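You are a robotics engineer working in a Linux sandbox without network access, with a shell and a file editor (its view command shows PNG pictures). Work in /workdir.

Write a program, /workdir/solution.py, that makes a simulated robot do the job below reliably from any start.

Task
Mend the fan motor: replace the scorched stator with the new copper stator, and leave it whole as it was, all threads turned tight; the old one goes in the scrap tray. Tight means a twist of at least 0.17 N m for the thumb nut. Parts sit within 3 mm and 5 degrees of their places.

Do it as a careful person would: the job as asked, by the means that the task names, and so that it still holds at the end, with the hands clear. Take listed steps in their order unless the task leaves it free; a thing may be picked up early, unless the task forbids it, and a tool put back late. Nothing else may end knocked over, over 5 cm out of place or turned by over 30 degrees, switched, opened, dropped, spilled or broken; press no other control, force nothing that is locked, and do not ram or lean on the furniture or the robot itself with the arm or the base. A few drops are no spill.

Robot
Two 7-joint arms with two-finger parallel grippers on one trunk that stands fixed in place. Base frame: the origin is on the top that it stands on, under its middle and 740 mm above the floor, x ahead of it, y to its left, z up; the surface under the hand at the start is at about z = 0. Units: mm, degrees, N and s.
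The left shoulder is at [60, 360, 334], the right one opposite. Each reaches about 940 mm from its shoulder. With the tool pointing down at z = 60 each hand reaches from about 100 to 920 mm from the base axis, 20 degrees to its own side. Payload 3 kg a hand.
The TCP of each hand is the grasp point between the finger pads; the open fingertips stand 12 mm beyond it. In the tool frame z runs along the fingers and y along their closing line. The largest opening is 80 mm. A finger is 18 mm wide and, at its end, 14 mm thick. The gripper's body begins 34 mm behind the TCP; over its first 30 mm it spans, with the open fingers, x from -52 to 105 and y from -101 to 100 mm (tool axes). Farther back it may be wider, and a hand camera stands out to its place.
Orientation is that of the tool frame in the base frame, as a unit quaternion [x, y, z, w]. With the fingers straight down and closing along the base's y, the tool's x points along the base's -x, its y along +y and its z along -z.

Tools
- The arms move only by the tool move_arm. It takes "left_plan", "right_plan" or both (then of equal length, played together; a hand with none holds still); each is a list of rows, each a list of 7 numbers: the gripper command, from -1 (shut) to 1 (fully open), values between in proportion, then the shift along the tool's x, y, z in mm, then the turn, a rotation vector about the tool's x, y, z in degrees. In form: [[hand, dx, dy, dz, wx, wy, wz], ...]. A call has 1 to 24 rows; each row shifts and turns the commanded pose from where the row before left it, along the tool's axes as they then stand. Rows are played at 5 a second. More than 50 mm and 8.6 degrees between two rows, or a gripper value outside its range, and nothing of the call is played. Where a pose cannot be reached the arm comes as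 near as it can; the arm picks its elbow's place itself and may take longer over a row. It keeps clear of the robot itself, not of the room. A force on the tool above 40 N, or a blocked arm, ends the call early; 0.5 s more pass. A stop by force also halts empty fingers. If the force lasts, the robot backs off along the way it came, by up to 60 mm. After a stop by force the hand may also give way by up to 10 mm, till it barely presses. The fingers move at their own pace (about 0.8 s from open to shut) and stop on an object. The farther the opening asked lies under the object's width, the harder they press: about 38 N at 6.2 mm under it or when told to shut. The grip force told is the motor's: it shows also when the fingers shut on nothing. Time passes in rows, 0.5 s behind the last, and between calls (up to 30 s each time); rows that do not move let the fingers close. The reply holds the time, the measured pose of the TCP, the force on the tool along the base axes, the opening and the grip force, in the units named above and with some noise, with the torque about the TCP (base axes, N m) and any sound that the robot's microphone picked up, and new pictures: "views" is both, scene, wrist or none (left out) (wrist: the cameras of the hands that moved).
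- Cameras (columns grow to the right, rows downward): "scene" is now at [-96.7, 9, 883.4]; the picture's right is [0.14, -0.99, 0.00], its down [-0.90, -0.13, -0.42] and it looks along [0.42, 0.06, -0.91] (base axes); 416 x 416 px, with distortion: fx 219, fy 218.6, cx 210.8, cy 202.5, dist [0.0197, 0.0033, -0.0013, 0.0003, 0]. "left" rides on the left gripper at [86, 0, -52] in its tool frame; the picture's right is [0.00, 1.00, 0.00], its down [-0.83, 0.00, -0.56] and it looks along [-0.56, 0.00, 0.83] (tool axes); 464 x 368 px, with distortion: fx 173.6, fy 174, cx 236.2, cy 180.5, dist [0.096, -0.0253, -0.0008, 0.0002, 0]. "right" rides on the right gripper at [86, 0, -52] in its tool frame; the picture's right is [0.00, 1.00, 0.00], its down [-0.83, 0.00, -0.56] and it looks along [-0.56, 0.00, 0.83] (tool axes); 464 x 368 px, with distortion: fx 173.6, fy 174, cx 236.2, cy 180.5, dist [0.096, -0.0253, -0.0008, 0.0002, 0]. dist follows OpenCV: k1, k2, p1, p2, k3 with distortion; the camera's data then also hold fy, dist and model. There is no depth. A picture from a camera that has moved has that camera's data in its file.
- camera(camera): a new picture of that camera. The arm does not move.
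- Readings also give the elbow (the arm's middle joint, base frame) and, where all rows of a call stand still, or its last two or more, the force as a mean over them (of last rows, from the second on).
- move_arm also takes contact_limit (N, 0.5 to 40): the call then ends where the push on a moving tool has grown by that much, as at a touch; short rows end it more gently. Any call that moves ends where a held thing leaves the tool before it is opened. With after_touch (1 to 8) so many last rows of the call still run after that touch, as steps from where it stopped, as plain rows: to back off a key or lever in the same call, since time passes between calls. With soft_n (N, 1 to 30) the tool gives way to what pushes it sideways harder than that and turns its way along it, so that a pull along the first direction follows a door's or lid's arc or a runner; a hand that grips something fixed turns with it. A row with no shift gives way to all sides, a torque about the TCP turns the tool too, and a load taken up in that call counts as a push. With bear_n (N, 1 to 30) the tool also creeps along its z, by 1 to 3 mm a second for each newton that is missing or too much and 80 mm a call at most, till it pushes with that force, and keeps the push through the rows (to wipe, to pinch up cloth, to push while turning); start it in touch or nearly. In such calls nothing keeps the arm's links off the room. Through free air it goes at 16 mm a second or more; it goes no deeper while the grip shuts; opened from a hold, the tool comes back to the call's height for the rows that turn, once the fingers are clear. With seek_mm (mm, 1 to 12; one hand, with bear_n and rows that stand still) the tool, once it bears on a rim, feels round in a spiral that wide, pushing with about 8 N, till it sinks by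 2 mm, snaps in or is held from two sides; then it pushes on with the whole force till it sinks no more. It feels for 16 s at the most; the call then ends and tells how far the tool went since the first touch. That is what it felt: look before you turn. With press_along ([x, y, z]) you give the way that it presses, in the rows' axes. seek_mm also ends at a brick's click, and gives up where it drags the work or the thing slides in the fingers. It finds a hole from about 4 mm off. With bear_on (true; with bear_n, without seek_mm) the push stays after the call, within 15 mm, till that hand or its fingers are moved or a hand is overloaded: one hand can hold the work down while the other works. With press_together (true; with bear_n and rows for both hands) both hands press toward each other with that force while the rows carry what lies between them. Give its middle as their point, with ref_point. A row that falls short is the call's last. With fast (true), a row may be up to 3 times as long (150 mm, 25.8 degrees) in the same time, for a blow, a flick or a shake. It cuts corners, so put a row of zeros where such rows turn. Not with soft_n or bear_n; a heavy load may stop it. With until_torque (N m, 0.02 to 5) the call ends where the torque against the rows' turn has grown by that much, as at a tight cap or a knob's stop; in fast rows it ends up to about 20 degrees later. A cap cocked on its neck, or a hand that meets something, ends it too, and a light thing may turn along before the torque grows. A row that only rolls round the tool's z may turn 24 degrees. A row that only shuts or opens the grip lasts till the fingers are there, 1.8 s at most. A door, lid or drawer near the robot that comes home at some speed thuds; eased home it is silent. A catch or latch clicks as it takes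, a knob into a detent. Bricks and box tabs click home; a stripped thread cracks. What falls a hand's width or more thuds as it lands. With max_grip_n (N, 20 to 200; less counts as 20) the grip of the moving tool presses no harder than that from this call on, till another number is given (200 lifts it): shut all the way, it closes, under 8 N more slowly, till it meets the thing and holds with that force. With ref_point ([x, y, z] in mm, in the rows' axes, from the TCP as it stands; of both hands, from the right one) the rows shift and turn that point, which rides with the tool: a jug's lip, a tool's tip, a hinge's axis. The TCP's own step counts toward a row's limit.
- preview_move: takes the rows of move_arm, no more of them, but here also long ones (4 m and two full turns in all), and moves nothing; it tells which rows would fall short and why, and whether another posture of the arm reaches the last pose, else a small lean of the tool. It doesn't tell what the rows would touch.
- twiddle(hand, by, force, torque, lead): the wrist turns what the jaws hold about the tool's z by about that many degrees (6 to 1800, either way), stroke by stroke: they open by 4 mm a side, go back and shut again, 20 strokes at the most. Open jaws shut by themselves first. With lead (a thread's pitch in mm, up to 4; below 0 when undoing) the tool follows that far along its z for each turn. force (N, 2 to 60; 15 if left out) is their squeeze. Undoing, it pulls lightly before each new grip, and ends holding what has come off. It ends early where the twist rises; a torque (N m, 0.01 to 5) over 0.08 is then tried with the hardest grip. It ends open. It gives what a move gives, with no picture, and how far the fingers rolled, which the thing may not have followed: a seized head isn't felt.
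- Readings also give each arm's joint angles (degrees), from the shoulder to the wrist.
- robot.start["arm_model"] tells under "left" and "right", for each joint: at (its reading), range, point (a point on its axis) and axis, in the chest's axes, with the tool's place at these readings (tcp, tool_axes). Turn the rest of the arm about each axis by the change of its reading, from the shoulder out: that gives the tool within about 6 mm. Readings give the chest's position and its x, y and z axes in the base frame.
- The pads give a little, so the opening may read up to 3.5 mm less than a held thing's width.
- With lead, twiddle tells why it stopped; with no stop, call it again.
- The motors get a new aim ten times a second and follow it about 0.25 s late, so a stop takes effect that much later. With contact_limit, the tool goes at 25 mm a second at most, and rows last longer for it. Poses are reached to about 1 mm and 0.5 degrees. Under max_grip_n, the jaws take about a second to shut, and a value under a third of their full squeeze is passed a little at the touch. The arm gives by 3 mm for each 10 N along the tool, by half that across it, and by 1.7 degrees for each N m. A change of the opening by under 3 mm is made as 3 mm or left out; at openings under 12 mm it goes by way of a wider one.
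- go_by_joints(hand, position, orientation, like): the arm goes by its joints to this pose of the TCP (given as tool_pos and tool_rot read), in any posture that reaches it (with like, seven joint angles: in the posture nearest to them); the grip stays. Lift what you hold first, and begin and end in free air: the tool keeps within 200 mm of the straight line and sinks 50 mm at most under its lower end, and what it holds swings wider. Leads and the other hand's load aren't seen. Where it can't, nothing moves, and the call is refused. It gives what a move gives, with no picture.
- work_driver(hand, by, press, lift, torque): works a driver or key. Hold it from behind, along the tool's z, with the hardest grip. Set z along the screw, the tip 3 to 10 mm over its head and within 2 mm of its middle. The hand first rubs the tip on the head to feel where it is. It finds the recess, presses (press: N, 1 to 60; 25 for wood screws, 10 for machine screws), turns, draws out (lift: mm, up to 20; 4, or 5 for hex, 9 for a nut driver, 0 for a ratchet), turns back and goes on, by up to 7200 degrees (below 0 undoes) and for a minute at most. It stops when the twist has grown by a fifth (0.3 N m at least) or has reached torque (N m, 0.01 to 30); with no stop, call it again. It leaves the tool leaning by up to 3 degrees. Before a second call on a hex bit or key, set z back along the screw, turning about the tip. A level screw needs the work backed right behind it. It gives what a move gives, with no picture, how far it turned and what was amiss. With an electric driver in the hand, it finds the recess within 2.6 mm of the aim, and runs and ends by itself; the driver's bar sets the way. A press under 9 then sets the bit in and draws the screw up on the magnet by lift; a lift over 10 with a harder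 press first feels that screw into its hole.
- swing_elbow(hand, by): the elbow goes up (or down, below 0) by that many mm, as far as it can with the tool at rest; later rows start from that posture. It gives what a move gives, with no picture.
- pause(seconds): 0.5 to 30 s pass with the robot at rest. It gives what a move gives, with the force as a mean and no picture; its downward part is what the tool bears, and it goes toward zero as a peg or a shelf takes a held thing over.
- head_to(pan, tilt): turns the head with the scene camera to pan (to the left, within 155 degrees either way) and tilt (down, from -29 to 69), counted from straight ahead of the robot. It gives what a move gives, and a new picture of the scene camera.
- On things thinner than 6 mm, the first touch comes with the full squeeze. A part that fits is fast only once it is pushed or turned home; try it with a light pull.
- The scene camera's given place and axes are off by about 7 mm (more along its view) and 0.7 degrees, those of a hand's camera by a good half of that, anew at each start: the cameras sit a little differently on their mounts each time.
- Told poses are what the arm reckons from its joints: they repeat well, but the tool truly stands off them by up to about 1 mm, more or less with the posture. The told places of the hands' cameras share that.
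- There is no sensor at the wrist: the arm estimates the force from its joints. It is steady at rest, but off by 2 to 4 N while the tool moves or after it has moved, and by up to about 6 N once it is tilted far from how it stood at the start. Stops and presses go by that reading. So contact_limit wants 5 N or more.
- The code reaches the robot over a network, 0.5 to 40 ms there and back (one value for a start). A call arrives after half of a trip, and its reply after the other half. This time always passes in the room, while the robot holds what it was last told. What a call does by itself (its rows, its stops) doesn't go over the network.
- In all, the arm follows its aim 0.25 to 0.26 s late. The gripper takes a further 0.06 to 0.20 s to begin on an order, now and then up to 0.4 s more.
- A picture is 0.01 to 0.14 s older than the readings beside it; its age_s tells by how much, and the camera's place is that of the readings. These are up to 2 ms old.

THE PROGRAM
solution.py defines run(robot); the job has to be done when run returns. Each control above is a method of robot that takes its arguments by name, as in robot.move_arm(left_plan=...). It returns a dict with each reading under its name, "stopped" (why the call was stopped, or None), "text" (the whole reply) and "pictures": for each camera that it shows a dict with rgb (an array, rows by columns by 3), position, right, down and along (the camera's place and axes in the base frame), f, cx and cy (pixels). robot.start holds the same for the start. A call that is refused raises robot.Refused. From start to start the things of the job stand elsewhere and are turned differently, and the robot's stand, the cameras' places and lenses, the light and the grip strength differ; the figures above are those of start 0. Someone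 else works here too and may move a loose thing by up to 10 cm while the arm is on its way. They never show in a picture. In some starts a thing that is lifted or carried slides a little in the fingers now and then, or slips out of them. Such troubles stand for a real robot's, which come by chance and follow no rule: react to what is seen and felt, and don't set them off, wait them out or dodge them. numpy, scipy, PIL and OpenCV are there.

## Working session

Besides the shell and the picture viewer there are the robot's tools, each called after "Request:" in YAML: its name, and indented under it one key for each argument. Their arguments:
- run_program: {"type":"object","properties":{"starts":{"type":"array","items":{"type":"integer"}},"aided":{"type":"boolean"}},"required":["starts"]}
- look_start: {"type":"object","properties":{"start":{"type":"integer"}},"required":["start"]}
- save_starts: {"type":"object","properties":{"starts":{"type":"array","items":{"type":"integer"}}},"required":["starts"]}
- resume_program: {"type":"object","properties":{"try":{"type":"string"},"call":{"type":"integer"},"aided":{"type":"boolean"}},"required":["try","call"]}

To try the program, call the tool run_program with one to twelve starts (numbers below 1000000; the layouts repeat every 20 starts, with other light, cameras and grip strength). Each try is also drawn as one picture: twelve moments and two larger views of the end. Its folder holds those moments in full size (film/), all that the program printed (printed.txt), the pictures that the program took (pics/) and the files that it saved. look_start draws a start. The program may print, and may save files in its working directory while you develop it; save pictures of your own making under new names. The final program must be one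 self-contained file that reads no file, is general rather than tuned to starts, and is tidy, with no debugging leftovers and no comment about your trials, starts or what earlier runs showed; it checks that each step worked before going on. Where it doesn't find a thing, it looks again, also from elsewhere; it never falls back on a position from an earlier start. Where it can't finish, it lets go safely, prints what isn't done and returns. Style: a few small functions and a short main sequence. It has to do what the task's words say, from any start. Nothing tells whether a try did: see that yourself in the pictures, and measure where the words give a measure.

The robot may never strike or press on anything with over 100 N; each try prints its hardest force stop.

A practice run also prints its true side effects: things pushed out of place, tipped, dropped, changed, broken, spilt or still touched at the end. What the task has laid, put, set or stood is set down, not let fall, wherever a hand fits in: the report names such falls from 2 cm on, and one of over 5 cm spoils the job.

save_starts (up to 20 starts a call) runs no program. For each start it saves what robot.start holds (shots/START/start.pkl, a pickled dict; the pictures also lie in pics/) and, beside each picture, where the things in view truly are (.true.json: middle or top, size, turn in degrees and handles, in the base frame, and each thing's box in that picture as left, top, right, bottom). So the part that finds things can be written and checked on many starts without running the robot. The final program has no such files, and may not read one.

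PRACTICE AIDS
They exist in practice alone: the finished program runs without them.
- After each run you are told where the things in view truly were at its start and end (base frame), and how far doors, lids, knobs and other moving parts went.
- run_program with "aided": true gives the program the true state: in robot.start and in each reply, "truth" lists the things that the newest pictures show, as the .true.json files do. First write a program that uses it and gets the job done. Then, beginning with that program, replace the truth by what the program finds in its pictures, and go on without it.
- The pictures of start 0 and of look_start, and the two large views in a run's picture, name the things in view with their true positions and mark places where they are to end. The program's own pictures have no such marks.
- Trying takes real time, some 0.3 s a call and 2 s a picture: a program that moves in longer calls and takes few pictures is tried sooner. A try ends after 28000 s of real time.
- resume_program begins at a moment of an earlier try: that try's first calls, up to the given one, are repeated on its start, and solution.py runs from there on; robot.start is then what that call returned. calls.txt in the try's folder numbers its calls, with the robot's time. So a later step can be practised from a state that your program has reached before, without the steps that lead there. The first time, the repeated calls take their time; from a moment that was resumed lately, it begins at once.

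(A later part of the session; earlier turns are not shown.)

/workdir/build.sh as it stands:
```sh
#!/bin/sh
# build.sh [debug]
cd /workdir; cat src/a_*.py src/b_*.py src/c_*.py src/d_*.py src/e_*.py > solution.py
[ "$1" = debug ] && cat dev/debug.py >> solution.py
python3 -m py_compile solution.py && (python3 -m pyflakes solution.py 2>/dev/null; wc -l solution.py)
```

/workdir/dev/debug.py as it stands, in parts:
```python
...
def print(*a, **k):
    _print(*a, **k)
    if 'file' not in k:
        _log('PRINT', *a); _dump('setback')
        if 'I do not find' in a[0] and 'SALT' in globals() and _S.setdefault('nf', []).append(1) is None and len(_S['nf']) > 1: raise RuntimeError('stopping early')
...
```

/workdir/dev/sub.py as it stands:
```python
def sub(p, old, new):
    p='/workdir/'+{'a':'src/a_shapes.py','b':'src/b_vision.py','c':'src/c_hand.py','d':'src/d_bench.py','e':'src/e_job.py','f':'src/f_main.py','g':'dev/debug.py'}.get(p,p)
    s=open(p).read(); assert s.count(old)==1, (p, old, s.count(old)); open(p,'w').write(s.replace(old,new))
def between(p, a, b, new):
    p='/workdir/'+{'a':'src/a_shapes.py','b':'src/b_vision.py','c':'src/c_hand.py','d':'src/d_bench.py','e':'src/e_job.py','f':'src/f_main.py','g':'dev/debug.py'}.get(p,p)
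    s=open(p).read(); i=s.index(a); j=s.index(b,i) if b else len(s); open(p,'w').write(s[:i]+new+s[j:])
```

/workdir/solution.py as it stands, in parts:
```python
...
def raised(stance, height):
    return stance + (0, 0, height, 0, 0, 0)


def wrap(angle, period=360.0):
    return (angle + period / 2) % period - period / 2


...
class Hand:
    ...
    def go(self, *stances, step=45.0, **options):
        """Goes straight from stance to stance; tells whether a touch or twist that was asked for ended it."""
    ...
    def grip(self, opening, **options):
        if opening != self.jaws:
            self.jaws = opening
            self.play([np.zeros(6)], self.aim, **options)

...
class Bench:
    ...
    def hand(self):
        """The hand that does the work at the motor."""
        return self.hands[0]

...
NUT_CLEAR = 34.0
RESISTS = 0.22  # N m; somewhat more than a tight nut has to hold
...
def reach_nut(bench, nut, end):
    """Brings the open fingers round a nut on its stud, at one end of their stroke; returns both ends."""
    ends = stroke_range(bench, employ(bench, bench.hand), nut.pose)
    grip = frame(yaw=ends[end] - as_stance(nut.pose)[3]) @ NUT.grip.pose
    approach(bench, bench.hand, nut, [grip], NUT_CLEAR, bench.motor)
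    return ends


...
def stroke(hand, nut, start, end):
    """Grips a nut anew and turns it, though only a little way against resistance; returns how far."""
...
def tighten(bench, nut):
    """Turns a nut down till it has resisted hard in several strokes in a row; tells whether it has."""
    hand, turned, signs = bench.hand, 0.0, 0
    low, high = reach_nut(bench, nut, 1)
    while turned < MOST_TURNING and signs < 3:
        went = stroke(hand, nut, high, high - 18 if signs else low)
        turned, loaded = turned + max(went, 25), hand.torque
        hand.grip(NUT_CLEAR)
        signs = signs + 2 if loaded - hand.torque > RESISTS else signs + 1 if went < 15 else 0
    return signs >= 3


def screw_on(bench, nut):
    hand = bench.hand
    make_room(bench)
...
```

Request:
resume_program:
  try: "064_start106"
  call: 564

```text
start 106: the program ran to its end; ended at 985 s after 70 calls; force stops 0; side effects: none; picture: runs/072_start106/film.png
truly, at the start (base frame, mm): motor base middle [321.0, 120.0, 52.0], turned -59.0 degrees; copper stator middle [328.0, -43.0, 20.0], turned 142.0 degrees; bearing bracket middle [321.0, 120.0, 82.0], turned -59.0 degrees; thumb nut middle [297.0, 161.0, 101.0], turned -59.0 degrees; thumb nut middle [346.0, 78.0, 101.0], turned -59.0 degrees; scorched stator middle [321.0, 120.0, 47.0], turned -59.0 degrees; scrap top [290.0, -170.0, 4.0], turned -90.0 degrees; fan motor leaflet middle [579.0, 121.0, 133.0], turned -90.0 degrees; rotor block middle [360.0, 270.0, 10.0], turned -90.0 degrees; scrap tray middle [290.0, -170.0, 11.0], turned -90.0 degrees
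truly, at the end (base frame, mm): motor base middle [320.0, 121.0, 52.0], turned -60.0 degrees; copper stator middle [321.0, 121.0, 47.0], turned -150.0 degrees; rotor middle [320.0, 121.0, 71.0], turned -60.0 degrees; bearing bracket middle [321.0, 121.0, 82.0], turned -60.0 degrees; thumb nut middle [296.0, 162.0, 101.0], turned -18.0 degrees; thumb nut middle [344.0, 79.0, 101.0], turned -108.0 degrees; scorched stator middle [291.0, -169.0, 24.0], turned -60.0 degrees; scrap top [290.0, -170.0, 4.0], turned -90.0 degrees; fan motor leaflet middle [579.0, 121.0, 133.0], turned -90.0 degrees; rotor block middle [360.0, 270.0, 10.0], turned -90.0 degrees; scrap tray middle [290.0, -170.0, 11.0], turned -90.0 degrees
opening 21.6 peak 0.35 last 0.09 [15, 28, 6, 24, 17, 20, 2, 3, 5, 9, 3, 4]
opening 21.6 peak 0.66 last 0.27 [9, 2, 27, 66, 38, 27, 22, 42, 30, 36, 36, 22]
```

Request:
resume_program:
  try: "064_start107"
  call: 580

```text
start 107: the program ran to its end; ended at 966 s after 70 calls; force stops 0; side effects: none; picture: runs/073_start107/film.png
truly, at the start (base frame, mm): motor base middle [188.0, 139.0, 52.0], turned -115.0 degrees; copper stator middle [295.0, -67.0, 20.0], turned -169.0 degrees; bearing bracket middle [188.0, 139.0, 82.0], turned -115.0 degrees; thumb nut middle [208.0, 182.0, 101.0], turned -115.0 degrees; thumb nut middle [168.0, 95.0, 101.0], turned -115.0 degrees; scorched stator middle [188.0, 139.0, 47.0], turned -115.0 degrees; scrap top [152.0, -163.0, 4.0], turned -132.0 degrees; fan motor leaflet middle [570.0, -41.0, 133.0], turned -99.0 degrees; rotor block middle [360.0, 170.0, 10.0], turned -90.0 degrees
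truly, at the end (base frame, mm): motor base middle [187.0, 139.0, 52.0], turned -115.0 degrees; copper stator middle [187.0, 139.0, 47.0], turned 155.0 degrees; rotor middle [187.0, 139.0, 71.0], turned -114.0 degrees; bearing bracket middle [186.0, 139.0, 82.0], turned -115.0 degrees; thumb nut middle [207.0, 183.0, 101.0], turned -73.0 degrees; thumb nut middle [167.0, 95.0, 101.0], turned 152.0 degrees; scorched stator middle [153.0, -162.0, 24.0], turned -147.0 degrees; scrap top [152.0, -163.0, 4.0], turned -132.0 degrees; rotor block middle [360.0, 170.0, 10.0], turned -90.0 degrees; scrap tray middle [152.0, -163.0, 11.0], turned -132.0 degrees; fan motor leaflet middle [570.0, -41.0, 133.0], turned -99.0 degrees
opening 21.7 peak 0.50 last 0.42 [19, 17, 27, 19, 12, 6, -11, -4, 21, 39, 42, 34]
opening 21.7 peak 0.43 last 0.08 [32, 43, 28, 33, 28, 17, 22, 10, 9, 13, 14, 2]
```

Request:
resume_program:
  try: "064_start108"
  call: 593

```text
start 108: the program ran to its end; ended at 1053 s after 72 calls; force stops 0; side effects: none; picture: runs/074_start108/film.png
truly, at the start (base frame, mm): motor base middle [180.0, 78.0, 52.0], turned -97.0 degrees; copper stator middle [393.0, -25.0, 20.0], turned 146.0 degrees; bearing bracket middle [180.0, 78.0, 82.0], turned -97.0 degrees; thumb nut middle [186.0, 125.0, 101.0], turned -97.0 degrees; thumb nut middle [174.0, 30.0, 101.0], turned -97.0 degrees; scorched stator middle [180.0, 78.0, 47.0], turned -97.0 degrees; scrap top [261.0, -87.0, 4.0], turned -23.0 degrees; fan motor leaflet middle [623.0, -5.0, 133.0], turned -93.0 degrees; rotor block middle [360.0, 270.0, 10.0], turned -90.0 degrees
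truly, at the end (base frame, mm): motor base middle [176.0, 76.0, 52.0], turned -98.0 degrees; copper stator middle [177.0, 77.0, 47.0], turned 82.0 degrees; rotor middle [176.0, 76.0, 71.0], turned -97.0 degrees; bearing bracket middle [177.0, 76.0, 82.0], turned -98.0 degrees; thumb nut middle [183.0, 124.0, 101.0], turned -145.0 degrees; thumb nut middle [169.0, 29.0, 101.0], turned 168.0 degrees; scorched stator middle [261.0, -88.0, 24.0], turned -98.0 degrees; scrap tray middle [261.0, -87.0, 11.0], turned -23.0 degrees; rotor block middle [360.0, 270.0, 10.0], turned -90.0 degrees
opening 21.7 peak 0.44 last 0.13 [-2, -15, 16, 34, 28, 20, 28, 16, 18, 16, 10, 12]
opening 21.7 peak 0.72 last 0.18 [-2, 13, 38, 72, 69, 55, 46, 45, 30, 31, 23, 19]
```

Request:
resume_program:
  try: "064_start110"
  call: 611

```text
start 110: the program ran to its end; ended at 1111 s after 72 calls; force stops 0; side effects: none; picture: runs/075_start110/film.png
truly, at the start (base frame, mm): motor base middle [166.0, 67.0, 52.0], turned -113.0 degrees; copper stator middle [324.0, 27.0, 20.0], turned -29.0 degrees; bearing bracket middle [166.0, 67.0, 82.0], turned -113.0 degrees; thumb nut middle [185.0, 111.0, 101.0], turned -113.0 degrees; thumb nut middle [147.0, 22.0, 101.0], turned -113.0 degrees; scorched stator middle [166.0, 67.0, 47.0], turned -113.0 degrees; scrap top [290.0, -170.0, 4.0], turned -90.0 degrees; fan motor leaflet middle [542.0, 160.0, 133.0], turned -100.0 degrees; rotor block middle [360.0, 270.0, 10.0], turned -90.0 degrees; scrap tray middle [290.0, -170.0, 11.0], turned -90.0 degrees; primary coil middle [340.0, -405.0, 14.0], turned -90.0 degrees
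truly, at the end (base frame, mm): motor base middle [166.0, 66.0, 52.0], turned -114.0 degrees; copper stator middle [165.0, 66.0, 47.0], turned -24.0 degrees; rotor middle [165.0, 66.0, 71.0], turned -114.0 degrees; bearing bracket middle [165.0, 67.0, 82.0], turned -114.0 degrees; thumb nut middle [185.0, 110.0, 101.0], turned -86.0 degrees; thumb nut middle [146.0, 22.0, 101.0], turned -116.0 degrees; scorched stator middle [292.0, -170.0, 24.0], turned -15.0 degrees; scrap top [290.0, -170.0, 4.0], turned -90.0 degrees; scrap tray middle [290.0, -170.0, 11.0], turned -90.0 degrees; rotor block middle [360.0, 270.0, 10.0], turned -90.0 degrees; fan motor leaflet middle [549.0, 159.0, 133.0], turned -98.0 degrees
opening 22.8 peak 0.29 last 0.16 [20, 26, 8, -2, 8, 8, 14, -6, 8, 2, 28, 2]
opening 21.3 peak 0.51 last 0.18 [-3, 1, -25, -20, 21, 25, 26, -9, 9, 24, 25, 11]
```

Request:
resume_program:
  try: "064_start111"
  call: 555

```text
start 111: the program ran to its end; ended at 925 s after 70 calls; force stops 0; side effects: none; picture: runs/076_start111/film.png
truly, at the start (base frame, mm): motor base middle [310.0, 105.0, 52.0], turned -103.0 degrees; copper stator middle [184.0, -38.0, 20.0], turned 23.0 degrees; bearing bracket middle [310.0, 105.0, 82.0], turned -103.0 degrees; scorched stator middle [310.0, 105.0, 47.0], turned -103.0 degrees; scrap top [153.0, 123.0, 4.0], turned 8.0 degrees; fan motor leaflet middle [529.0, 166.0, 133.0], turned -93.0 degrees; rotor block middle [310.0, 320.0, 10.0], turned -90.0 degrees
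truly, at the end (base frame, mm): motor base middle [311.0, 104.0, 52.0], turned -104.0 degrees; copper stator middle [312.0, 104.0, 47.0], turned -14.0 degrees; rotor middle [312.0, 104.0, 71.0], turned -89.0 degrees; bearing bracket middle [312.0, 104.0, 82.0], turned -104.0 degrees; thumb nut middle [323.0, 151.0, 101.0], turned -151.0 degrees; thumb nut middle [300.0, 58.0, 101.0], turned 164.0 degrees; scorched stator middle [153.0, 123.0, 24.0], turned -112.0 degrees; scrap top [153.0, 123.0, 4.0], turned 8.0 degrees; scrap tray middle [153.0, 123.0, 11.0], turned 8.0 degrees; fan motor leaflet middle [529.0, 166.0, 133.0], turned -93.0 degrees; rotor block middle [310.0, 320.0, 10.0], turned -90.0 degrees; primary coil middle [290.0, -355.0, 14.0], turned -90.0 degrees
opening 21.6 peak 0.41 last -0.17 [27, 38, 18, 23, 14, 26, 16, 6, -7, -1, -7, -23]
opening 21.6 peak 0.38 last 0.16 [27, 28, 28, 38, 34, 17, 18, 17, 18, 15, 14, 16]
```

```bash
cd /workdir && cp good_064.py solution.py && python3 - <<'E'
import sys; sys.path.insert(0,'dev')
from sub import *
sub('e', '''        signs = signs + 2 if loaded - hand.torque > RESISTS else signs + 1 if went < 15 else 0
    return signs >= 3
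''', '''        signs = signs + 2 if loaded - hand.torque > RESISTS else signs + 1 if went < 15 else 0
    for _ in range(2):  # for a margin; the pads slip on the knurl before the thread can come to harm
        stroke(hand, nut, high, high - 30)
        hand.grip(NUT_CLEAR)
    return signs >= 3
''')
E
./build.sh; cp solution.py cand_077.py; cat >> solution.py <<'E'


_B = []
_bi = Bench.__init__
def _init(s, robot): _bi(s, robot); _B.append(s)
Bench.__init__ = _init
_job = run
def run(robot):
    _job(robot)
    bench = _B[0]; hand = bench.hand
    def yaw_of(nut):
        t = [t for t in robot.camera(camera=hand.side).get('truth', []) if t['name'] == 'thumb nut']
        return min(t, key=lambda t: norm(nut.middle - t['centre']))['yaw'] if t else np.nan
    for nut in bench.nuts:
        try:
            reach_nut(bench, nut, 0)
            y0 = yaw_of(nut); base = []
            for k in range(5):
                hand.go(hand.aim + (0, 0, 0, 1.5, 0, 0)); base.append(hand.torque)
            hand.grip(0, max_grip_n=200); seen = []
            for k in range(24):
                hand.go(hand.aim + (0, 0, 0, 1.5, 0, 0)); seen.append(np.mean(base[1:]) - hand.torque)
            hand.grip(34.0)
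            print('peak %.2f best3 %.2f nut turned %.0f' % (max(seen), np.convolve(seen, np.ones(3) / 3, 'valid').max(), wrap(yaw_of(nut) - y0)))
            hand.go(raised(hand.aim, 45))
        except Exception as e: print('probe', e)
E
python3 -m py_compile solution.py
```

```text
1783 solution.py
```

Request:
run_program:
  starts: [100,101,106,110,105,107,102,111]
  aided: true

```text
start 100: the program ran to its end; ended at 973 s after 673 calls; force stops 0; side effects: none; picture: runs/077_start100/film.png
truly, at the start (base frame, mm): motor base middle [255.0, 141.0, 52.0], turned -132.0 degrees; copper stator middle [314.0, -30.0, 20.0], turned 19.0 degrees; bearing bracket middle [255.0, 141.0, 82.0], turned -132.0 degrees; thumb nut middle [287.0, 176.0, 101.0], turned -132.0 degrees; thumb nut middle [223.0, 105.0, 101.0], turned -132.0 degrees; scorched stator middle [255.0, 141.0, 47.0], turned -132.0 degrees; scrap top [290.0, -170.0, 4.0], turned -90.0 degrees; fan motor leaflet middle [558.0, 180.0, 133.0], turned -100.0 degrees; rotor block middle [360.0, 270.0, 10.0], turned -90.0 degrees; scrap tray middle [290.0, -170.0, 11.0], turned -90.0 degrees
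truly, at the end (base frame, mm): motor base middle [257.0, 138.0, 52.0], turned -133.0 degrees; copper stator middle [258.0, 139.0, 47.0], turned -43.0 degrees; rotor middle [257.0, 139.0, 71.0], turned -88.0 degrees; bearing bracket middle [257.0, 139.0, 82.0], turned -133.0 degrees; thumb nut middle [290.0, 174.0, 101.0], turned -33.0 degrees; thumb nut middle [225.0, 103.0, 101.0], turned 106.0 degrees; scorched stator middle [292.0, -172.0, 24.0], turned -45.0 degrees; scrap top [290.0, -170.0, 4.0], turned -90.0 degrees; rotor block middle [360.0, 269.0, 10.0], turned -90.0 degrees; scrap tray middle [290.0, -170.0, 11.0], turned -90.0 degrees; fan motor leaflet middle [558.0, 180.0, 133.0], turned -100.0 degrees
peak 0.51 best3 0.45 nut turned 35
peak 0.41 best3 0.33 nut turned 9

start 101: the program ran to its end; ended at 993 s after 679 calls; force stops 0; side effects: none; picture: runs/077_start101/film.png
truly, at the start (base frame, mm): motor base middle [325.0, -93.0, 52.0], turned -94.0 degrees; copper stator middle [164.0, -1.0, 20.0], turned 153.0 degrees; bearing bracket middle [325.0, -93.0, 82.0], turned -94.0 degrees; thumb nut middle [329.0, -45.0, 101.0], turned -94.0 degrees; thumb nut middle [322.0, -141.0, 101.0], turned -94.0 degrees; scorched stator middle [325.0, -93.0, 47.0], turned -94.0 degrees; scrap top [170.0, -135.0, 4.0], turned -50.0 degrees; fan motor leaflet middle [562.0, 2.0, 133.0], turned -88.0 degrees; iron yoke middle [380.0, -540.0, 12.0], turned -90.0 degrees; fibre spacer middle [292.0, -498.0, 20.0], turned -90.0 degrees; primary coil middle [290.0, -405.0, 14.0], turned -90.0 degrees; fibre spacer middle [292.0, -582.0, 20.0], turned -90.0 degrees; spacer board middle [250.0, -540.0, 9.0], turned -90.0 degrees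; transformer leaflet middle [569.0, -750.0, 133.0], turned -90.0 degrees
truly, at the end (base frame, mm): motor base middle [322.0, -93.0, 52.0], turned -94.0 degrees; copper stator middle [322.0, -93.0, 47.0], turned 85.0 degrees; rotor middle [322.0, -93.0, 71.0], turned -95.0 degrees; bearing bracket middle [322.0, -93.0, 82.0], turned -95.0 degrees; thumb nut middle [325.0, -45.0, 101.0], turned 176.0 degrees; thumb nut middle [318.0, -141.0, 101.0], turned -147.0 degrees; scorched stator middle [170.0, -134.0, 24.0], turned -125.0 degrees; scrap top [170.0, -135.0, 4.0], turned -50.0 degrees; scrap tray middle [170.0, -135.0, 11.0], turned -50.0 degrees; fan motor leaflet middle [562.0, 2.0, 133.0], turned -88.0 degrees; primary coil middle [290.0, -405.0, 14.0], turned -90.0 degrees; primary coil middle [200.0, -405.0, 14.0], turned -90.0 degrees; fibre spacer middle [292.0, -498.0, 20.0], turned -90.0 degrees; fibre spacer middle [208.0, -498.0, 20.0], turned -90.0 degrees; iron yoke middle [380.0, -540.0, 12.0], turned -90.0 degrees; spacer board middle [250.0, -540.0, 9.0], turned -90.0 degrees
peak 0.36 best3 0.31 nut turned 25
peak 0.31 best3 0.25 nut turned 2

start 106: the program ran to its end; ended at 1398 s after 810 calls; force stops 1, the hardest at 40 N; side effects: none; picture: runs/077_start106/film.png
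truly, at the start (base frame, mm): motor base middle [321.0, 120.0, 52.0], turned -59.0 degrees; copper stator middle [328.0, -43.0, 20.0], turned 142.0 degrees; bearing bracket middle [321.0, 120.0, 82.0], turned -59.0 degrees; thumb nut middle [297.0, 161.0, 101.0], turned -59.0 degrees; thumb nut middle [346.0, 78.0, 101.0], turned -59.0 degrees; scorched stator middle [321.0, 120.0, 47.0], turned -59.0 degrees; scrap top [290.0, -170.0, 4.0], turned -90.0 degrees; fan motor leaflet middle [579.0, 121.0, 133.0], turned -90.0 degrees; rotor block middle [360.0, 270.0, 10.0], turned -90.0 degrees; scrap tray middle [290.0, -170.0, 11.0], turned -90.0 degrees
truly, at the end (base frame, mm): motor base middle [318.0, 119.0, 52.0], turned -59.0 degrees; copper stator middle [318.0, 119.0, 47.0], turned 31.0 degrees; rotor middle [318.0, 119.0, 71.0], turned -58.0 degrees; bearing bracket middle [318.0, 119.0, 82.0], turned -59.0 degrees; thumb nut middle [293.0, 160.0, 101.0], turned -168.0 degrees; thumb nut middle [343.0, 78.0, 101.0], turned -84.0 degrees; scorched stator middle [290.0, -171.0, 24.0], turned -15.0 degrees; scrap top [290.0, -170.0, 4.0], turned -90.0 degrees; rotor block middle [361.0, 270.0, 10.0], turned -90.0 degrees; fan motor leaflet middle [579.0, 121.0, 133.0], turned -90.0 degrees; scrap tray middle [290.0, -170.0, 11.0], turned -90.0 degrees
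Trying again: the rotor slipped out of the fingers.
Trying again: the fingers did not close on the scorched stator.
Trying again: the scorched stator slipped out of the fingers.
Trying again: the new stator is not where it was.
peak 0.48 best3 0.43 nut turned 26
peak 0.54 best3 0.48 nut turned 26

start 110: the program ran to its end; ended at 952 s after 650 calls; force stops 0; side effects: none; picture: runs/077_start110/film.png
truly, at the start (base frame, mm): motor base middle [166.0, 67.0, 52.0], turned -113.0 degrees; copper stator middle [324.0, 27.0, 20.0], turned -29.0 degrees; bearing bracket middle [166.0, 67.0, 82.0], turned -113.0 degrees; thumb nut middle [185.0, 111.0, 101.0], turned -113.0 degrees; thumb nut middle [147.0, 22.0, 101.0], turned -113.0 degrees; scorched stator middle [166.0, 67.0, 47.0], turned -113.0 degrees; scrap top [290.0, -170.0, 4.0], turned -90.0 degrees; fan motor leaflet middle [542.0, 160.0, 133.0], turned -100.0 degrees; rotor block middle [360.0, 270.0, 10.0], turned -90.0 degrees; scrap tray middle [290.0, -170.0, 11.0], turned -90.0 degrees; primary coil middle [340.0, -405.0, 14.0], turned -90.0 degrees
truly, at the end (base frame, mm): motor base middle [166.0, 66.0, 52.0], turned -114.0 degrees; copper stator middle [166.0, 66.0, 47.0], turned -23.0 degrees; rotor middle [166.0, 66.0, 71.0], turned -114.0 degrees; bearing bracket middle [165.0, 65.0, 82.0], turned -114.0 degrees; thumb nut middle [185.0, 110.0, 101.0], turned -23.0 degrees; thumb nut middle [147.0, 22.0, 101.0], turned -22.0 degrees; scorched stator middle [292.0, -171.0, 24.0], turned -45.0 degrees; scrap tray middle [290.0, -170.0, 11.0], turned -90.0 degrees; rotor block middle [360.0, 270.0, 10.0], turned -90.0 degrees; fan motor leaflet middle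 [550.0, 159.0, 133.0], turned -98.0 degrees
peak 0.37 best3 0.28 nut turned 21
peak 0.58 best3 0.48 nut turned 16

start 105: the program ran to its end; ended at 956 s after 676 calls; force stops 0; side effects: none; picture: runs/077_start105/film.png
truly, at the start (base frame, mm): motor base middle [150.0, 51.0, 52.0], turned -80.0 degrees; copper stator middle [298.0, -19.0, 20.0], turned 18.0 degrees; bearing bracket middle [150.0, 51.0, 82.0], turned -80.0 degrees; thumb nut middle [141.0, 98.0, 101.0], turned -80.0 degrees; thumb nut middle [158.0, 3.0, 101.0], turned -80.0 degrees; scorched stator middle [150.0, 51.0, 47.0], turned -80.0 degrees; scrap top [290.0, -170.0, 4.0], turned -90.0 degrees; fan motor leaflet middle [579.0, 51.0, 133.0], turned -91.0 degrees; rotor block middle [360.0, 270.0, 10.0], turned -90.0 degrees; scrap tray middle [290.0, -170.0, 11.0], turned -90.0 degrees; primary coil middle [340.0, -405.0, 14.0], turned -90.0 degrees
truly, at the end (base frame, mm): motor base middle [146.0, 49.0, 52.0], turned -80.0 degrees; copper stator middle [146.0, 49.0, 47.0], turned 10.0 degrees; rotor middle [146.0, 49.0, 71.0], turned -80.0 degrees; bearing bracket middle [146.0, 49.0, 82.0], turned -80.0 degrees; thumb nut middle [137.0, 96.0, 101.0], turned -17.0 degrees; thumb nut middle [155.0, 2.0, 101.0], turned 63.0 degrees; scorched stator middle [289.0, -171.0, 24.0], turned -30.0 degrees; scrap top [290.0, -170.0, 4.0], turned -90.0 degrees; scrap tray middle [290.0, -170.0, 11.0], turned -90.0 degrees; rotor block middle [360.0, 269.0, 10.0], turned -90.0 degrees; fan motor leaflet middle [579.0, 51.0, 133.0], turned -91.0 degrees; primary coil middle [250.0, -405.0, 14.0], turned -90.0 degrees
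peak 0.39 best3 0.29 nut turned 21
peak 0.55 best3 0.49 nut turned 13

start 107: the program ran to its end; ended at 983 s after 674 calls; force stops 0; side effects: none; picture: runs/077_start107/film.png
truly, at the start (base frame, mm): motor base middle [188.0, 139.0, 52.0], turned -115.0 degrees; copper stator middle [295.0, -67.0, 20.0], turned -169.0 degrees; bearing bracket middle [188.0, 139.0, 82.0], turned -115.0 degrees; thumb nut middle [208.0, 182.0, 101.0], turned -115.0 degrees; thumb nut middle [168.0, 95.0, 101.0], turned -115.0 degrees; scorched stator middle [188.0, 139.0, 47.0], turned -115.0 degrees; scrap top [152.0, -163.0, 4.0], turned -132.0 degrees; fan motor leaflet middle [570.0, -41.0, 133.0], turned -99.0 degrees; rotor block middle [360.0, 170.0, 10.0], turned -90.0 degrees
truly, at the end (base frame, mm): motor base middle [187.0, 139.0, 52.0], turned -114.0 degrees; copper stator middle [187.0, 139.0, 47.0], turned 156.0 degrees; rotor middle [187.0, 138.0, 71.0], turned -115.0 degrees; bearing bracket middle [186.0, 139.0, 82.0], turned -114.0 degrees; thumb nut middle [207.0, 182.0, 101.0], turned -69.0 degrees; thumb nut middle [167.0, 95.0, 101.0], turned -103.0 degrees; scorched stator middle [152.0, -162.0, 24.0], turned -132.0 degrees; scrap top [152.0, -163.0, 4.0], turned -132.0 degrees; rotor block middle [360.0, 170.0, 10.0], turned -90.0 degrees; scrap tray middle [152.0, -163.0, 11.0], turned -132.0 degrees; fan motor leaflet middle [570.0, -41.0, 133.0], turned -99.0 degrees
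peak 0.39 best3 0.33 nut turned 12
peak 0.50 best3 0.46 nut turned 3

start 102: the program ran to its end; ended at 1156 s after 744 calls; force stops 0; side effects: none; picture: runs/077_start102/film.png
truly, at the start (base frame, mm): motor base middle [329.0, 26.0, 52.0], turned -60.0 degrees; copper stator middle [203.0, -127.0, 20.0], turned 124.0 degrees; bearing bracket middle [329.0, 26.0, 82.0], turned -60.0 degrees; thumb nut middle [305.0, 67.0, 101.0], turned -60.0 degrees; thumb nut middle [353.0, -16.0, 101.0], turned -60.0 degrees; scorched stator middle [329.0, 26.0, 47.0], turned -60.0 degrees; scrap top [240.0, -270.0, 4.0], turned -90.0 degrees; fan motor leaflet middle [526.0, -65.0, 133.0], turned -87.0 degrees; scrap tray middle [240.0, -270.0, 11.0], turned -90.0 degrees; rotor block middle [310.0, 170.0, 10.0], turned -90.0 degrees; primary coil middle [290.0, -505.0, 14.0], turned -90.0 degrees
truly, at the end (base frame, mm): motor base middle [330.0, 26.0, 52.0], turned -62.0 degrees; copper stator middle [330.0, 25.0, 47.0], turned -62.0 degrees; rotor middle [330.0, 26.0, 71.0], turned -63.0 degrees; thrust collar middle [330.0, 26.0, 82.0], turned -63.0 degrees; bearing bracket middle [330.0, 25.0, 82.0], turned -63.0 degrees; thumb nut middle [307.0, 68.0, 101.0], turned 59.0 degrees; thumb nut middle [352.0, -17.0, 101.0], turned 132.0 degrees; scorched stator middle [241.0, -270.0, 24.0], turned -120.0 degrees; scrap top [240.0, -270.0, 4.0], turned -90.0 degrees; fan motor leaflet middle [526.0, -65.0, 133.0], turned -87.0 degrees; rotor block middle [310.0, 170.0, 10.0], turned -90.0 degrees; scrap tray middle [240.0, -270.0, 11.0], turned -90.0 degrees
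Trying again: the new stator is not where it was.
peak 0.38 best3 0.35 nut turned 5
peak 0.32 best3 0.24 nut turned 2

start 111: the program ran to its end; ended at 897 s after 640 calls; force stops 0; side effects: none; picture: runs/077_start111/film.png
truly, at the start (base frame, mm): motor base middle [310.0, 105.0, 52.0], turned -103.0 degrees; copper stator middle [184.0, -38.0, 20.0], turned 23.0 degrees; bearing bracket middle [310.0, 105.0, 82.0], turned -103.0 degrees; scorched stator middle [310.0, 105.0, 47.0], turned -103.0 degrees; scrap top [153.0, 123.0, 4.0], turned 8.0 degrees; fan motor leaflet middle [529.0, 166.0, 133.0], turned -93.0 degrees; rotor block middle [310.0, 320.0, 10.0], turned -90.0 degrees
truly, at the end (base frame, mm): motor base middle [312.0, 104.0, 52.0], turned -103.0 degrees; copper stator middle [312.0, 104.0, 47.0], turned -13.0 degrees; rotor middle [312.0, 104.0, 71.0], turned -102.0 degrees; bearing bracket middle [312.0, 104.0, 82.0], turned -103.0 degrees; thumb nut middle [323.0, 151.0, 101.0], turned 144.0 degrees; thumb nut middle [301.0, 57.0, 101.0], turned 95.0 degrees; scorched stator middle [154.0, 123.0, 24.0], turned -112.0 degrees; scrap top [153.0, 123.0, 4.0], turned 8.0 degrees; scrap tray middle [153.0, 123.0, 11.0], turned 8.0 degrees; fan motor leaflet middle [529.0, 166.0, 133.0], turned -93.0 degrees; rotor block middle [310.0, 320.0, 10.0], turned -90.0 degrees; primary coil middle [290.0, -355.0, 14.0], turned -90.0 degrees; primary coil middle [200.0, -355.0, 14.0], turned -90.0 degrees
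peak 0.51 best3 0.44 nut turned 14
peak 0.51 best3 0.48 nut turned 37
```

```bash
cd /workdir && cp cand_077.py solution.py
```

```text
(no output)
```

```bash
cd /workdir && cmp solution.py cand_077.py && echo same && wc -l solution.py && grep -n "print(\|open(\|pickle\|truth" solution.py | head -20
```

```text
same
1783 solution.py
1591:            print(f"Trying again: {setback}.")
1781:        print(f"Giving up: {trouble}. Not done: {'; '.join(step[0] for step in steps)}.")
```

Request:
run_program:
  starts: [148,149,150,151,152,153,154,155,156,157,158,159]
  aided: false

```text
start 148: the program ran to its end; ended at 862 s after 553 calls; force stops 0; side effects: none; picture: runs/078_start148/film.png
truly, at the start (base frame, mm): motor base middle [180.0, 77.0, 52.0], turned -97.0 degrees; copper stator middle [393.0, -25.0, 20.0], turned 146.0 degrees; bearing bracket middle [180.0, 77.0, 82.0], turned -97.0 degrees; thumb nut middle [186.0, 125.0, 101.0], turned -97.0 degrees; thumb nut middle [174.0, 30.0, 101.0], turned -97.0 degrees; scorched stator middle [180.0, 77.0, 47.0], turned -97.0 degrees; scrap top [261.0, -87.0, 4.0], turned -23.0 degrees; fan motor leaflet middle [623.0, -6.0, 133.0], turned -93.0 degrees; rotor block middle [360.0, 270.0, 10.0], turned -90.0 degrees; scrap tray middle [261.0, -87.0, 11.0], turned -23.0 degrees
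truly, at the end (base frame, mm): motor base middle [178.0, 76.0, 52.0], turned -97.0 degrees; copper stator middle [177.0, 76.0, 47.0], turned 173.0 degrees; rotor middle [177.0, 76.0, 71.0], turned -98.0 degrees; bearing bracket middle [177.0, 76.0, 82.0], turned -97.0 degrees; thumb nut middle [183.0, 124.0, 101.0], turned -111.0 degrees; thumb nut middle [172.0, 28.0, 101.0], turned 104.0 degrees; scorched stator middle [261.0, -87.0, 24.0], turned -98.0 degrees; scrap top [261.0, -87.0, 4.0], turned -23.0 degrees

start 149: the program ran to its end; ended at 896 s after 580 calls; force stops 0; side effects: none; picture: runs/078_start149/film.png
truly, at the start (base frame, mm): motor base middle [326.0, -11.0, 52.0], turned -86.0 degrees; copper stator middle [160.0, -42.0, 20.0], turned -56.0 degrees; bearing bracket middle [326.0, -11.0, 82.0], turned -86.0 degrees; thumb nut middle [323.0, 37.0, 101.0], turned -86.0 degrees; thumb nut middle [330.0, -58.0, 101.0], turned -86.0 degrees; scorched stator middle [326.0, -11.0, 47.0], turned -86.0 degrees; scrap top [240.0, -220.0, 4.0], turned -90.0 degrees; fan motor leaflet middle [558.0, 38.0, 133.0], turned -93.0 degrees; primary coil middle [290.0, -455.0, 14.0], turned -90.0 degrees; iron yoke middle [380.0, -590.0, 12.0], turned -90.0 degrees; scrap tray middle [240.0, -220.0, 11.0], turned -90.0 degrees; fibre spacer middle [292.0, -548.0, 20.0], turned -90.0 degrees; rotor block middle [310.0, 220.0, 10.0], turned -90.0 degrees
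truly, at the end (base frame, mm): motor base middle [325.0, -11.0, 52.0], turned -85.0 degrees; copper stator middle [326.0, -12.0, 47.0], turned -85.0 degrees; rotor middle [325.0, -11.0, 71.0], turned -85.0 degrees; bearing bracket middle [326.0, -12.0, 82.0], turned -85.0 degrees; thumb nut middle [321.0, 37.0, 101.0], turned -167.0 degrees; thumb nut middle [329.0, -59.0, 101.0], turned -97.0 degrees; scorched stator middle [239.0, -220.0, 24.0], turned -90.0 degrees; scrap top [240.0, -220.0, 4.0], turned -90.0 degrees

start 150: the program ran to its end; ended at 920 s after 574 calls; force stops 0; side effects: none; picture: runs/078_start150/film.png
truly, at the start (base frame, mm): motor base middle [166.0, 67.0, 52.0], turned -113.0 degrees; copper stator middle [324.0, 26.0, 20.0], turned -29.0 degrees; bearing bracket middle [166.0, 67.0, 82.0], turned -113.0 degrees; thumb nut middle [185.0, 111.0, 101.0], turned -113.0 degrees; thumb nut middle [147.0, 22.0, 101.0], turned -113.0 degrees; scorched stator middle [166.0, 67.0, 47.0], turned -113.0 degrees; scrap top [290.0, -170.0, 4.0], turned -90.0 degrees; fan motor leaflet middle [542.0, 160.0, 133.0], turned -100.0 degrees; rotor block middle [360.0, 270.0, 10.0], turned -90.0 degrees; primary coil middle [340.0, -405.0, 14.0], turned -90.0 degrees
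truly, at the end (base frame, mm): motor base middle [165.0, 65.0, 52.0], turned -112.0 degrees; copper stator middle [165.0, 64.0, 47.0], turned -22.0 degrees; rotor middle [165.0, 64.0, 71.0], turned -113.0 degrees; bearing bracket middle [165.0, 64.0, 82.0], turned -112.0 degrees; thumb nut middle [183.0, 109.0, 101.0], turned -107.0 degrees; thumb nut middle [147.0, 20.0, 101.0], turned 88.0 degrees; scorched stator middle [290.0, -169.0, 24.0], turned -75.0 degrees; scrap top [290.0, -170.0, 4.0], turned -90.0 degrees

start 151: the program ran to its end; ended at 883 s after 593 calls; force stops 0; side effects: none; picture: runs/078_start151/film.png
truly, at the start (base frame, mm): motor base middle [310.0, 105.0, 52.0], turned -103.0 degrees; copper stator middle [184.0, -38.0, 20.0], turned 23.0 degrees; rotor middle [310.0, 105.0, 71.0], turned -103.0 degrees; bearing bracket middle [310.0, 105.0, 82.0], turned -103.0 degrees; thumb nut middle [321.0, 152.0, 101.0], turned -103.0 degrees; thumb nut middle [300.0, 58.0, 101.0], turned -103.0 degrees; scorched stator middle [310.0, 105.0, 47.0], turned -103.0 degrees; scrap top [153.0, 123.0, 4.0], turned 8.0 degrees; fan motor leaflet middle [529.0, 166.0, 133.0], turned -93.0 degrees; rotor block middle [310.0, 320.0, 10.0], turned -90.0 degrees
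truly, at the end (base frame, mm): motor base middle [313.0, 103.0, 52.0], turned -102.0 degrees; copper stator middle [313.0, 103.0, 47.0], turned -12.0 degrees; rotor middle [313.0, 103.0, 71.0], turned -101.0 degrees; bearing bracket middle [314.0, 102.0, 82.0], turned -102.0 degrees; thumb nut middle [323.0, 150.0, 101.0], turned 101.0 degrees; thumb nut middle [303.0, 56.0, 101.0], turned -157.0 degrees; scorched stator middle [153.0, 123.0, 24.0], turned -112.0 degrees; scrap top [153.0, 123.0, 4.0], turned 8.0 degrees

start 152: the program ran to its end; ended at 947 s after 616 calls; force stops 1, the hardest at 40 N; side effects: none; picture: runs/078_start152/film.png
truly, at the start (base frame, mm): motor base middle [357.0, 27.0, 52.0], turned -81.0 degrees; copper stator middle [137.0, 230.0, 20.0], turned -144.0 degrees; bearing bracket middle [357.0, 27.0, 82.0], turned -81.0 degrees; thumb nut middle [350.0, 75.0, 101.0], turned -81.0 degrees; thumb nut middle [364.0, -20.0, 101.0], turned -81.0 degrees; scorched stator middle [357.0, 27.0, 47.0], turned -81.0 degrees; scrap top [290.0, -170.0, 4.0], turned -90.0 degrees; fan motor leaflet middle [614.0, 145.0, 133.0], turned -92.0 degrees; rotor block middle [360.0, 270.0, 10.0], turned -90.0 degrees; primary coil middle [340.0, -405.0, 14.0], turned -90.0 degrees; iron yoke middle [430.0, -540.0, 12.0], turned -90.0 degrees; scrap tray middle [290.0, -170.0, 11.0], turned -90.0 degrees; fibre spacer middle [342.0, -498.0, 20.0], turned -90.0 degrees; primary coil middle [250.0, -405.0, 14.0], turned -90.0 degrees
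truly, at the end (base frame, mm): motor base middle [358.0, 27.0, 52.0], turned -81.0 degrees; copper stator middle [358.0, 27.0, 47.0], turned -171.0 degrees; rotor middle [358.0, 27.0, 71.0], turned -81.0 degrees; bearing bracket middle [358.0, 26.0, 82.0], turned -82.0 degrees; thumb nut middle [350.0, 74.0, 101.0], turned 124.0 degrees; thumb nut middle [365.0, -20.0, 101.0], turned 106.0 degrees; scorched stator middle [291.0, -170.0, 24.0], turned -15.0 degrees; scrap top [290.0, -170.0, 4.0], turned -90.0 degrees
Trying again: the thumb nut slipped out of the fingers.

start 153: the program ran to its end; ended at 1020 s after 630 calls; force stops 0; side effects: none; picture: runs/078_start153/film.png
truly, at the start (base frame, mm): motor base middle [247.0, 114.0, 52.0], turned -148.0 degrees; copper stator middle [142.0, -125.0, 20.0], turned -147.0 degrees; bearing bracket middle [247.0, 114.0, 82.0], turned -148.0 degrees; thumb nut middle [287.0, 140.0, 101.0], turned -148.0 degrees; thumb nut middle [206.0, 89.0, 101.0], turned -148.0 degrees; scorched stator middle [247.0, 114.0, 47.0], turned -148.0 degrees; scrap top [296.0, -106.0, 4.0], turned 174.0 degrees; fan motor leaflet middle [570.0, 83.0, 133.0], turned -78.0 degrees; rotor block middle [360.0, 270.0, 10.0], turned -90.0 degrees; scrap tray middle [296.0, -106.0, 11.0], turned 174.0 degrees
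truly, at the end (base frame, mm): motor base middle [246.0, 114.0, 52.0], turned -148.0 degrees; copper stator middle [245.0, 114.0, 47.0], turned -59.0 degrees; rotor middle [245.0, 113.0, 71.0], turned -149.0 degrees; bearing bracket middle [245.0, 114.0, 82.0], turned -149.0 degrees; thumb nut middle [287.0, 139.0, 101.0], turned -146.0 degrees; thumb nut middle [205.0, 89.0, 101.0], turned -14.0 degrees; scorched stator middle [296.0, -106.0, 24.0], turned -141.0 degrees; scrap top [296.0, -106.0, 4.0], turned 174.0 degrees
Trying again: the thumb nut slipped out of the fingers.

start 154: the program ran to its end; ended at 963 s after 617 calls; force stops 0; side effects: none; picture: runs/078_start154/film.png
truly, at the start (base frame, mm): motor base middle [154.0, 110.0, 52.0], turned -64.0 degrees; copper stator middle [295.0, -182.0, 20.0], turned 55.0 degrees; bearing bracket middle [154.0, 110.0, 82.0], turned -64.0 degrees; thumb nut middle [134.0, 153.0, 101.0], turned -64.0 degrees; thumb nut middle [175.0, 67.0, 101.0], turned -64.0 degrees; scorched stator middle [154.0, 110.0, 47.0], turned -64.0 degrees; scrap top [149.0, -122.0, 4.0], turned -115.0 degrees; fan motor leaflet middle [554.0, 96.0, 133.0], turned -89.0 degrees; rotor block middle [360.0, 170.0, 10.0], turned -90.0 degrees
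truly, at the end (base frame, mm): motor base middle [156.0, 111.0, 52.0], turned -64.0 degrees; copper stator middle [157.0, 111.0, 47.0], turned 26.0 degrees; rotor middle [157.0, 111.0, 71.0], turned -65.0 degrees; bearing bracket middle [157.0, 111.0, 82.0], turned -65.0 degrees; thumb nut middle [135.0, 154.0, 101.0], turned -31.0 degrees; thumb nut middle [177.0, 68.0, 101.0], turned 53.0 degrees; scorched stator middle [149.0, -122.0, 24.0], turned -70.0 degrees; scrap top [149.0, -122.0, 4.0], turned -115.0 degrees

start 155: the program ran to its end; ended at 851 s after 560 calls; force stops 0; side effects: none; picture: runs/078_start155/film.png
truly, at the start (base frame, mm): motor base middle [200.0, 91.0, 52.0], turned -140.0 degrees; copper stator middle [416.0, 62.0, 20.0], turned 101.0 degrees; bearing bracket middle [200.0, 91.0, 82.0], turned -140.0 degrees; thumb nut middle [237.0, 122.0, 101.0], turned -140.0 degrees; thumb nut middle [163.0, 60.0, 101.0], turned -140.0 degrees; scorched stator middle [200.0, 91.0, 47.0], turned -140.0 degrees; scrap top [283.0, -85.0, 4.0], turned 21.0 degrees; fan motor leaflet middle [582.0, 53.0, 133.0], turned -95.0 degrees; rotor block middle [360.0, 170.0, 10.0], turned -90.0 degrees
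truly, at the end (base frame, mm): motor base middle [201.0, 90.0, 52.0], turned -139.0 degrees; copper stator middle [202.0, 90.0, 47.0], turned 131.0 degrees; rotor middle [201.0, 89.0, 71.0], turned -139.0 degrees; bearing bracket middle [201.0, 89.0, 82.0], turned -139.0 degrees; thumb nut middle [238.0, 121.0, 101.0], turned 88.0 degrees; thumb nut middle [165.0, 58.0, 101.0], turned -134.0 degrees; scorched stator middle [283.0, -85.0, 24.0], turned -144.0 degrees; scrap top [283.0, -85.0, 4.0], turned 21.0 degrees

start 156: the program ran to its end; ended at 840 s after 549 calls; force stops 0; side effects: none; picture: runs/078_start156/film.png
truly, at the start (base frame, mm): motor base middle [372.0, 55.0, 52.0], turned -39.0 degrees; copper stator middle [136.0, 179.0, 20.0], turned 169.0 degrees; rotor middle [372.0, 55.0, 71.0], turned -39.0 degrees; bearing bracket middle [372.0, 55.0, 82.0], turned -39.0 degrees; thumb nut middle [335.0, 86.0, 101.0], turned -39.0 degrees; thumb nut middle [409.0, 25.0, 101.0], turned -39.0 degrees; scorched stator middle [372.0, 55.0, 47.0], turned -39.0 degrees; scrap top [186.0, 35.0, 4.0], turned 144.0 degrees; fan motor leaflet middle [602.0, 175.0, 133.0], turned -85.0 degrees; rotor block middle [360.0, 270.0, 10.0], turned -90.0 degrees; primary coil middle [340.0, -405.0, 14.0], turned -90.0 degrees
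truly, at the end (base frame, mm): motor base middle [371.0, 54.0, 52.0], turned -40.0 degrees; copper stator middle [372.0, 55.0, 47.0], turned -130.0 degrees; rotor middle [372.0, 55.0, 71.0], turned -39.0 degrees; bearing bracket middle [372.0, 54.0, 82.0], turned -40.0 degrees; thumb nut middle [335.0, 85.0, 101.0], turned -143.0 degrees; thumb nut middle [408.0, 23.0, 101.0], turned -112.0 degrees; scorched stator middle [187.0, 35.0, 24.0], turned -36.0 degrees; scrap top [186.0, 35.0, 4.0], turned 144.0 degrees

start 157: the program ran to its end; ended at 943 s after 616 calls; force stops 0; side effects: none; picture: runs/078_start157/film.png
truly, at the start (base frame, mm): motor base middle [317.0, 25.0, 52.0], turned -149.0 degrees; copper stator middle [161.0, -117.0, 20.0], turned -32.0 degrees; bearing bracket middle [317.0, 25.0, 82.0], turned -149.0 degrees; thumb nut middle [358.0, 50.0, 101.0], turned -149.0 degrees; thumb nut middle [276.0, 0.0, 101.0], turned -149.0 degrees; scorched stator middle [317.0, 25.0, 47.0], turned -149.0 degrees; scrap top [290.0, -170.0, 4.0], turned -90.0 degrees; fan motor leaflet middle [588.0, 162.0, 133.0], turned -97.0 degrees; rotor block middle [360.0, 270.0, 10.0], turned -90.0 degrees; scrap tray middle [290.0, -170.0, 11.0], turned -90.0 degrees
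truly, at the end (base frame, mm): motor base middle [316.0, 25.0, 52.0], turned -149.0 degrees; copper stator middle [317.0, 25.0, 47.0], turned 31.0 degrees; rotor middle [316.0, 25.0, 71.0], turned -137.0 degrees; bearing bracket middle [316.0, 26.0, 82.0], turned -149.0 degrees; thumb nut middle [357.0, 50.0, 101.0], turned 151.0 degrees; thumb nut middle [275.0, 0.0, 101.0], turned 156.0 degrees; scorched stator middle [290.0, -169.0, 24.0], turned 180.0 degrees; scrap top [290.0, -170.0, 4.0], turned -90.0 degrees

start 158: the program ran to its end; ended at 874 s after 579 calls; force stops 0; side effects: none; picture: runs/078_start158/film.png
truly, at the start (base frame, mm): motor base middle [229.0, 136.0, 52.0], turned -65.0 degrees; copper stator middle [417.0, 77.0, 20.0], turned -39.0 degrees; rotor middle [229.0, 136.0, 71.0], turned -65.0 degrees; bearing bracket middle [229.0, 136.0, 82.0], turned -65.0 degrees; scorched stator middle [229.0, 136.0, 47.0], turned -65.0 degrees; scrap top [290.0, -70.0, 4.0], turned -90.0 degrees; fan motor leaflet middle [603.0, 250.0, 133.0], turned -95.0 degrees; rotor block middle [360.0, 370.0, 10.0], turned -90.0 degrees; scrap tray middle [290.0, -70.0, 11.0], turned -90.0 degrees
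truly, at the end (base frame, mm): motor base middle [228.0, 137.0, 52.0], turned -65.0 degrees; copper stator middle [229.0, 136.0, 47.0], turned 25.0 degrees; rotor middle [228.0, 136.0, 71.0], turned -65.0 degrees; bearing bracket middle [229.0, 136.0, 82.0], turned -65.0 degrees; thumb nut middle [208.0, 180.0, 101.0], turned -92.0 degrees; thumb nut middle [248.0, 93.0, 101.0], turned -154.0 degrees; scorched stator middle [290.0, -70.0, 24.0], turned -90.0 degrees; scrap top [290.0, -70.0, 4.0], turned -90.0 degrees

start 159: the program ran to its end; ended at 1068 s after 671 calls; force stops 0; side effects: none; picture: runs/078_start159/film.png
truly, at the start (base frame, mm): motor base middle [47.0, 167.0, 52.0], turned -19.0 degrees; copper stator middle [144.0, 1.0, 20.0], turned -136.0 degrees; bearing bracket middle [47.0, 167.0, 82.0], turned -19.0 degrees; thumb nut middle [2.0, 183.0, 101.0], turned -19.0 degrees; thumb nut middle [92.0, 152.0, 101.0], turned -19.0 degrees; scorched stator middle [47.0, 167.0, 47.0], turned -19.0 degrees; scrap top [240.0, -120.0, 4.0], turned -90.0 degrees; fan motor leaflet middle [502.0, 158.0, 133.0], turned -88.0 degrees; rotor block middle [310.0, 320.0, 10.0], turned -90.0 degrees
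truly, at the end (base frame, mm): motor base middle [62.0, 164.0, 52.0], turned -26.0 degrees; copper stator middle [62.0, 163.0, 47.0], turned -116.0 degrees; rotor middle [62.0, 164.0, 71.0], turned -26.0 degrees; bearing bracket middle [63.0, 164.0, 82.0], turned -26.0 degrees; thumb nut middle [18.0, 185.0, 101.0], turned 170.0 degrees; thumb nut middle [105.0, 142.0, 101.0], turned 65.0 degrees; scorched stator middle [242.0, -120.0, 24.0], turned 0.0 degrees; scrap top [240.0, -120.0, 4.0], turned -90.0 degrees
```

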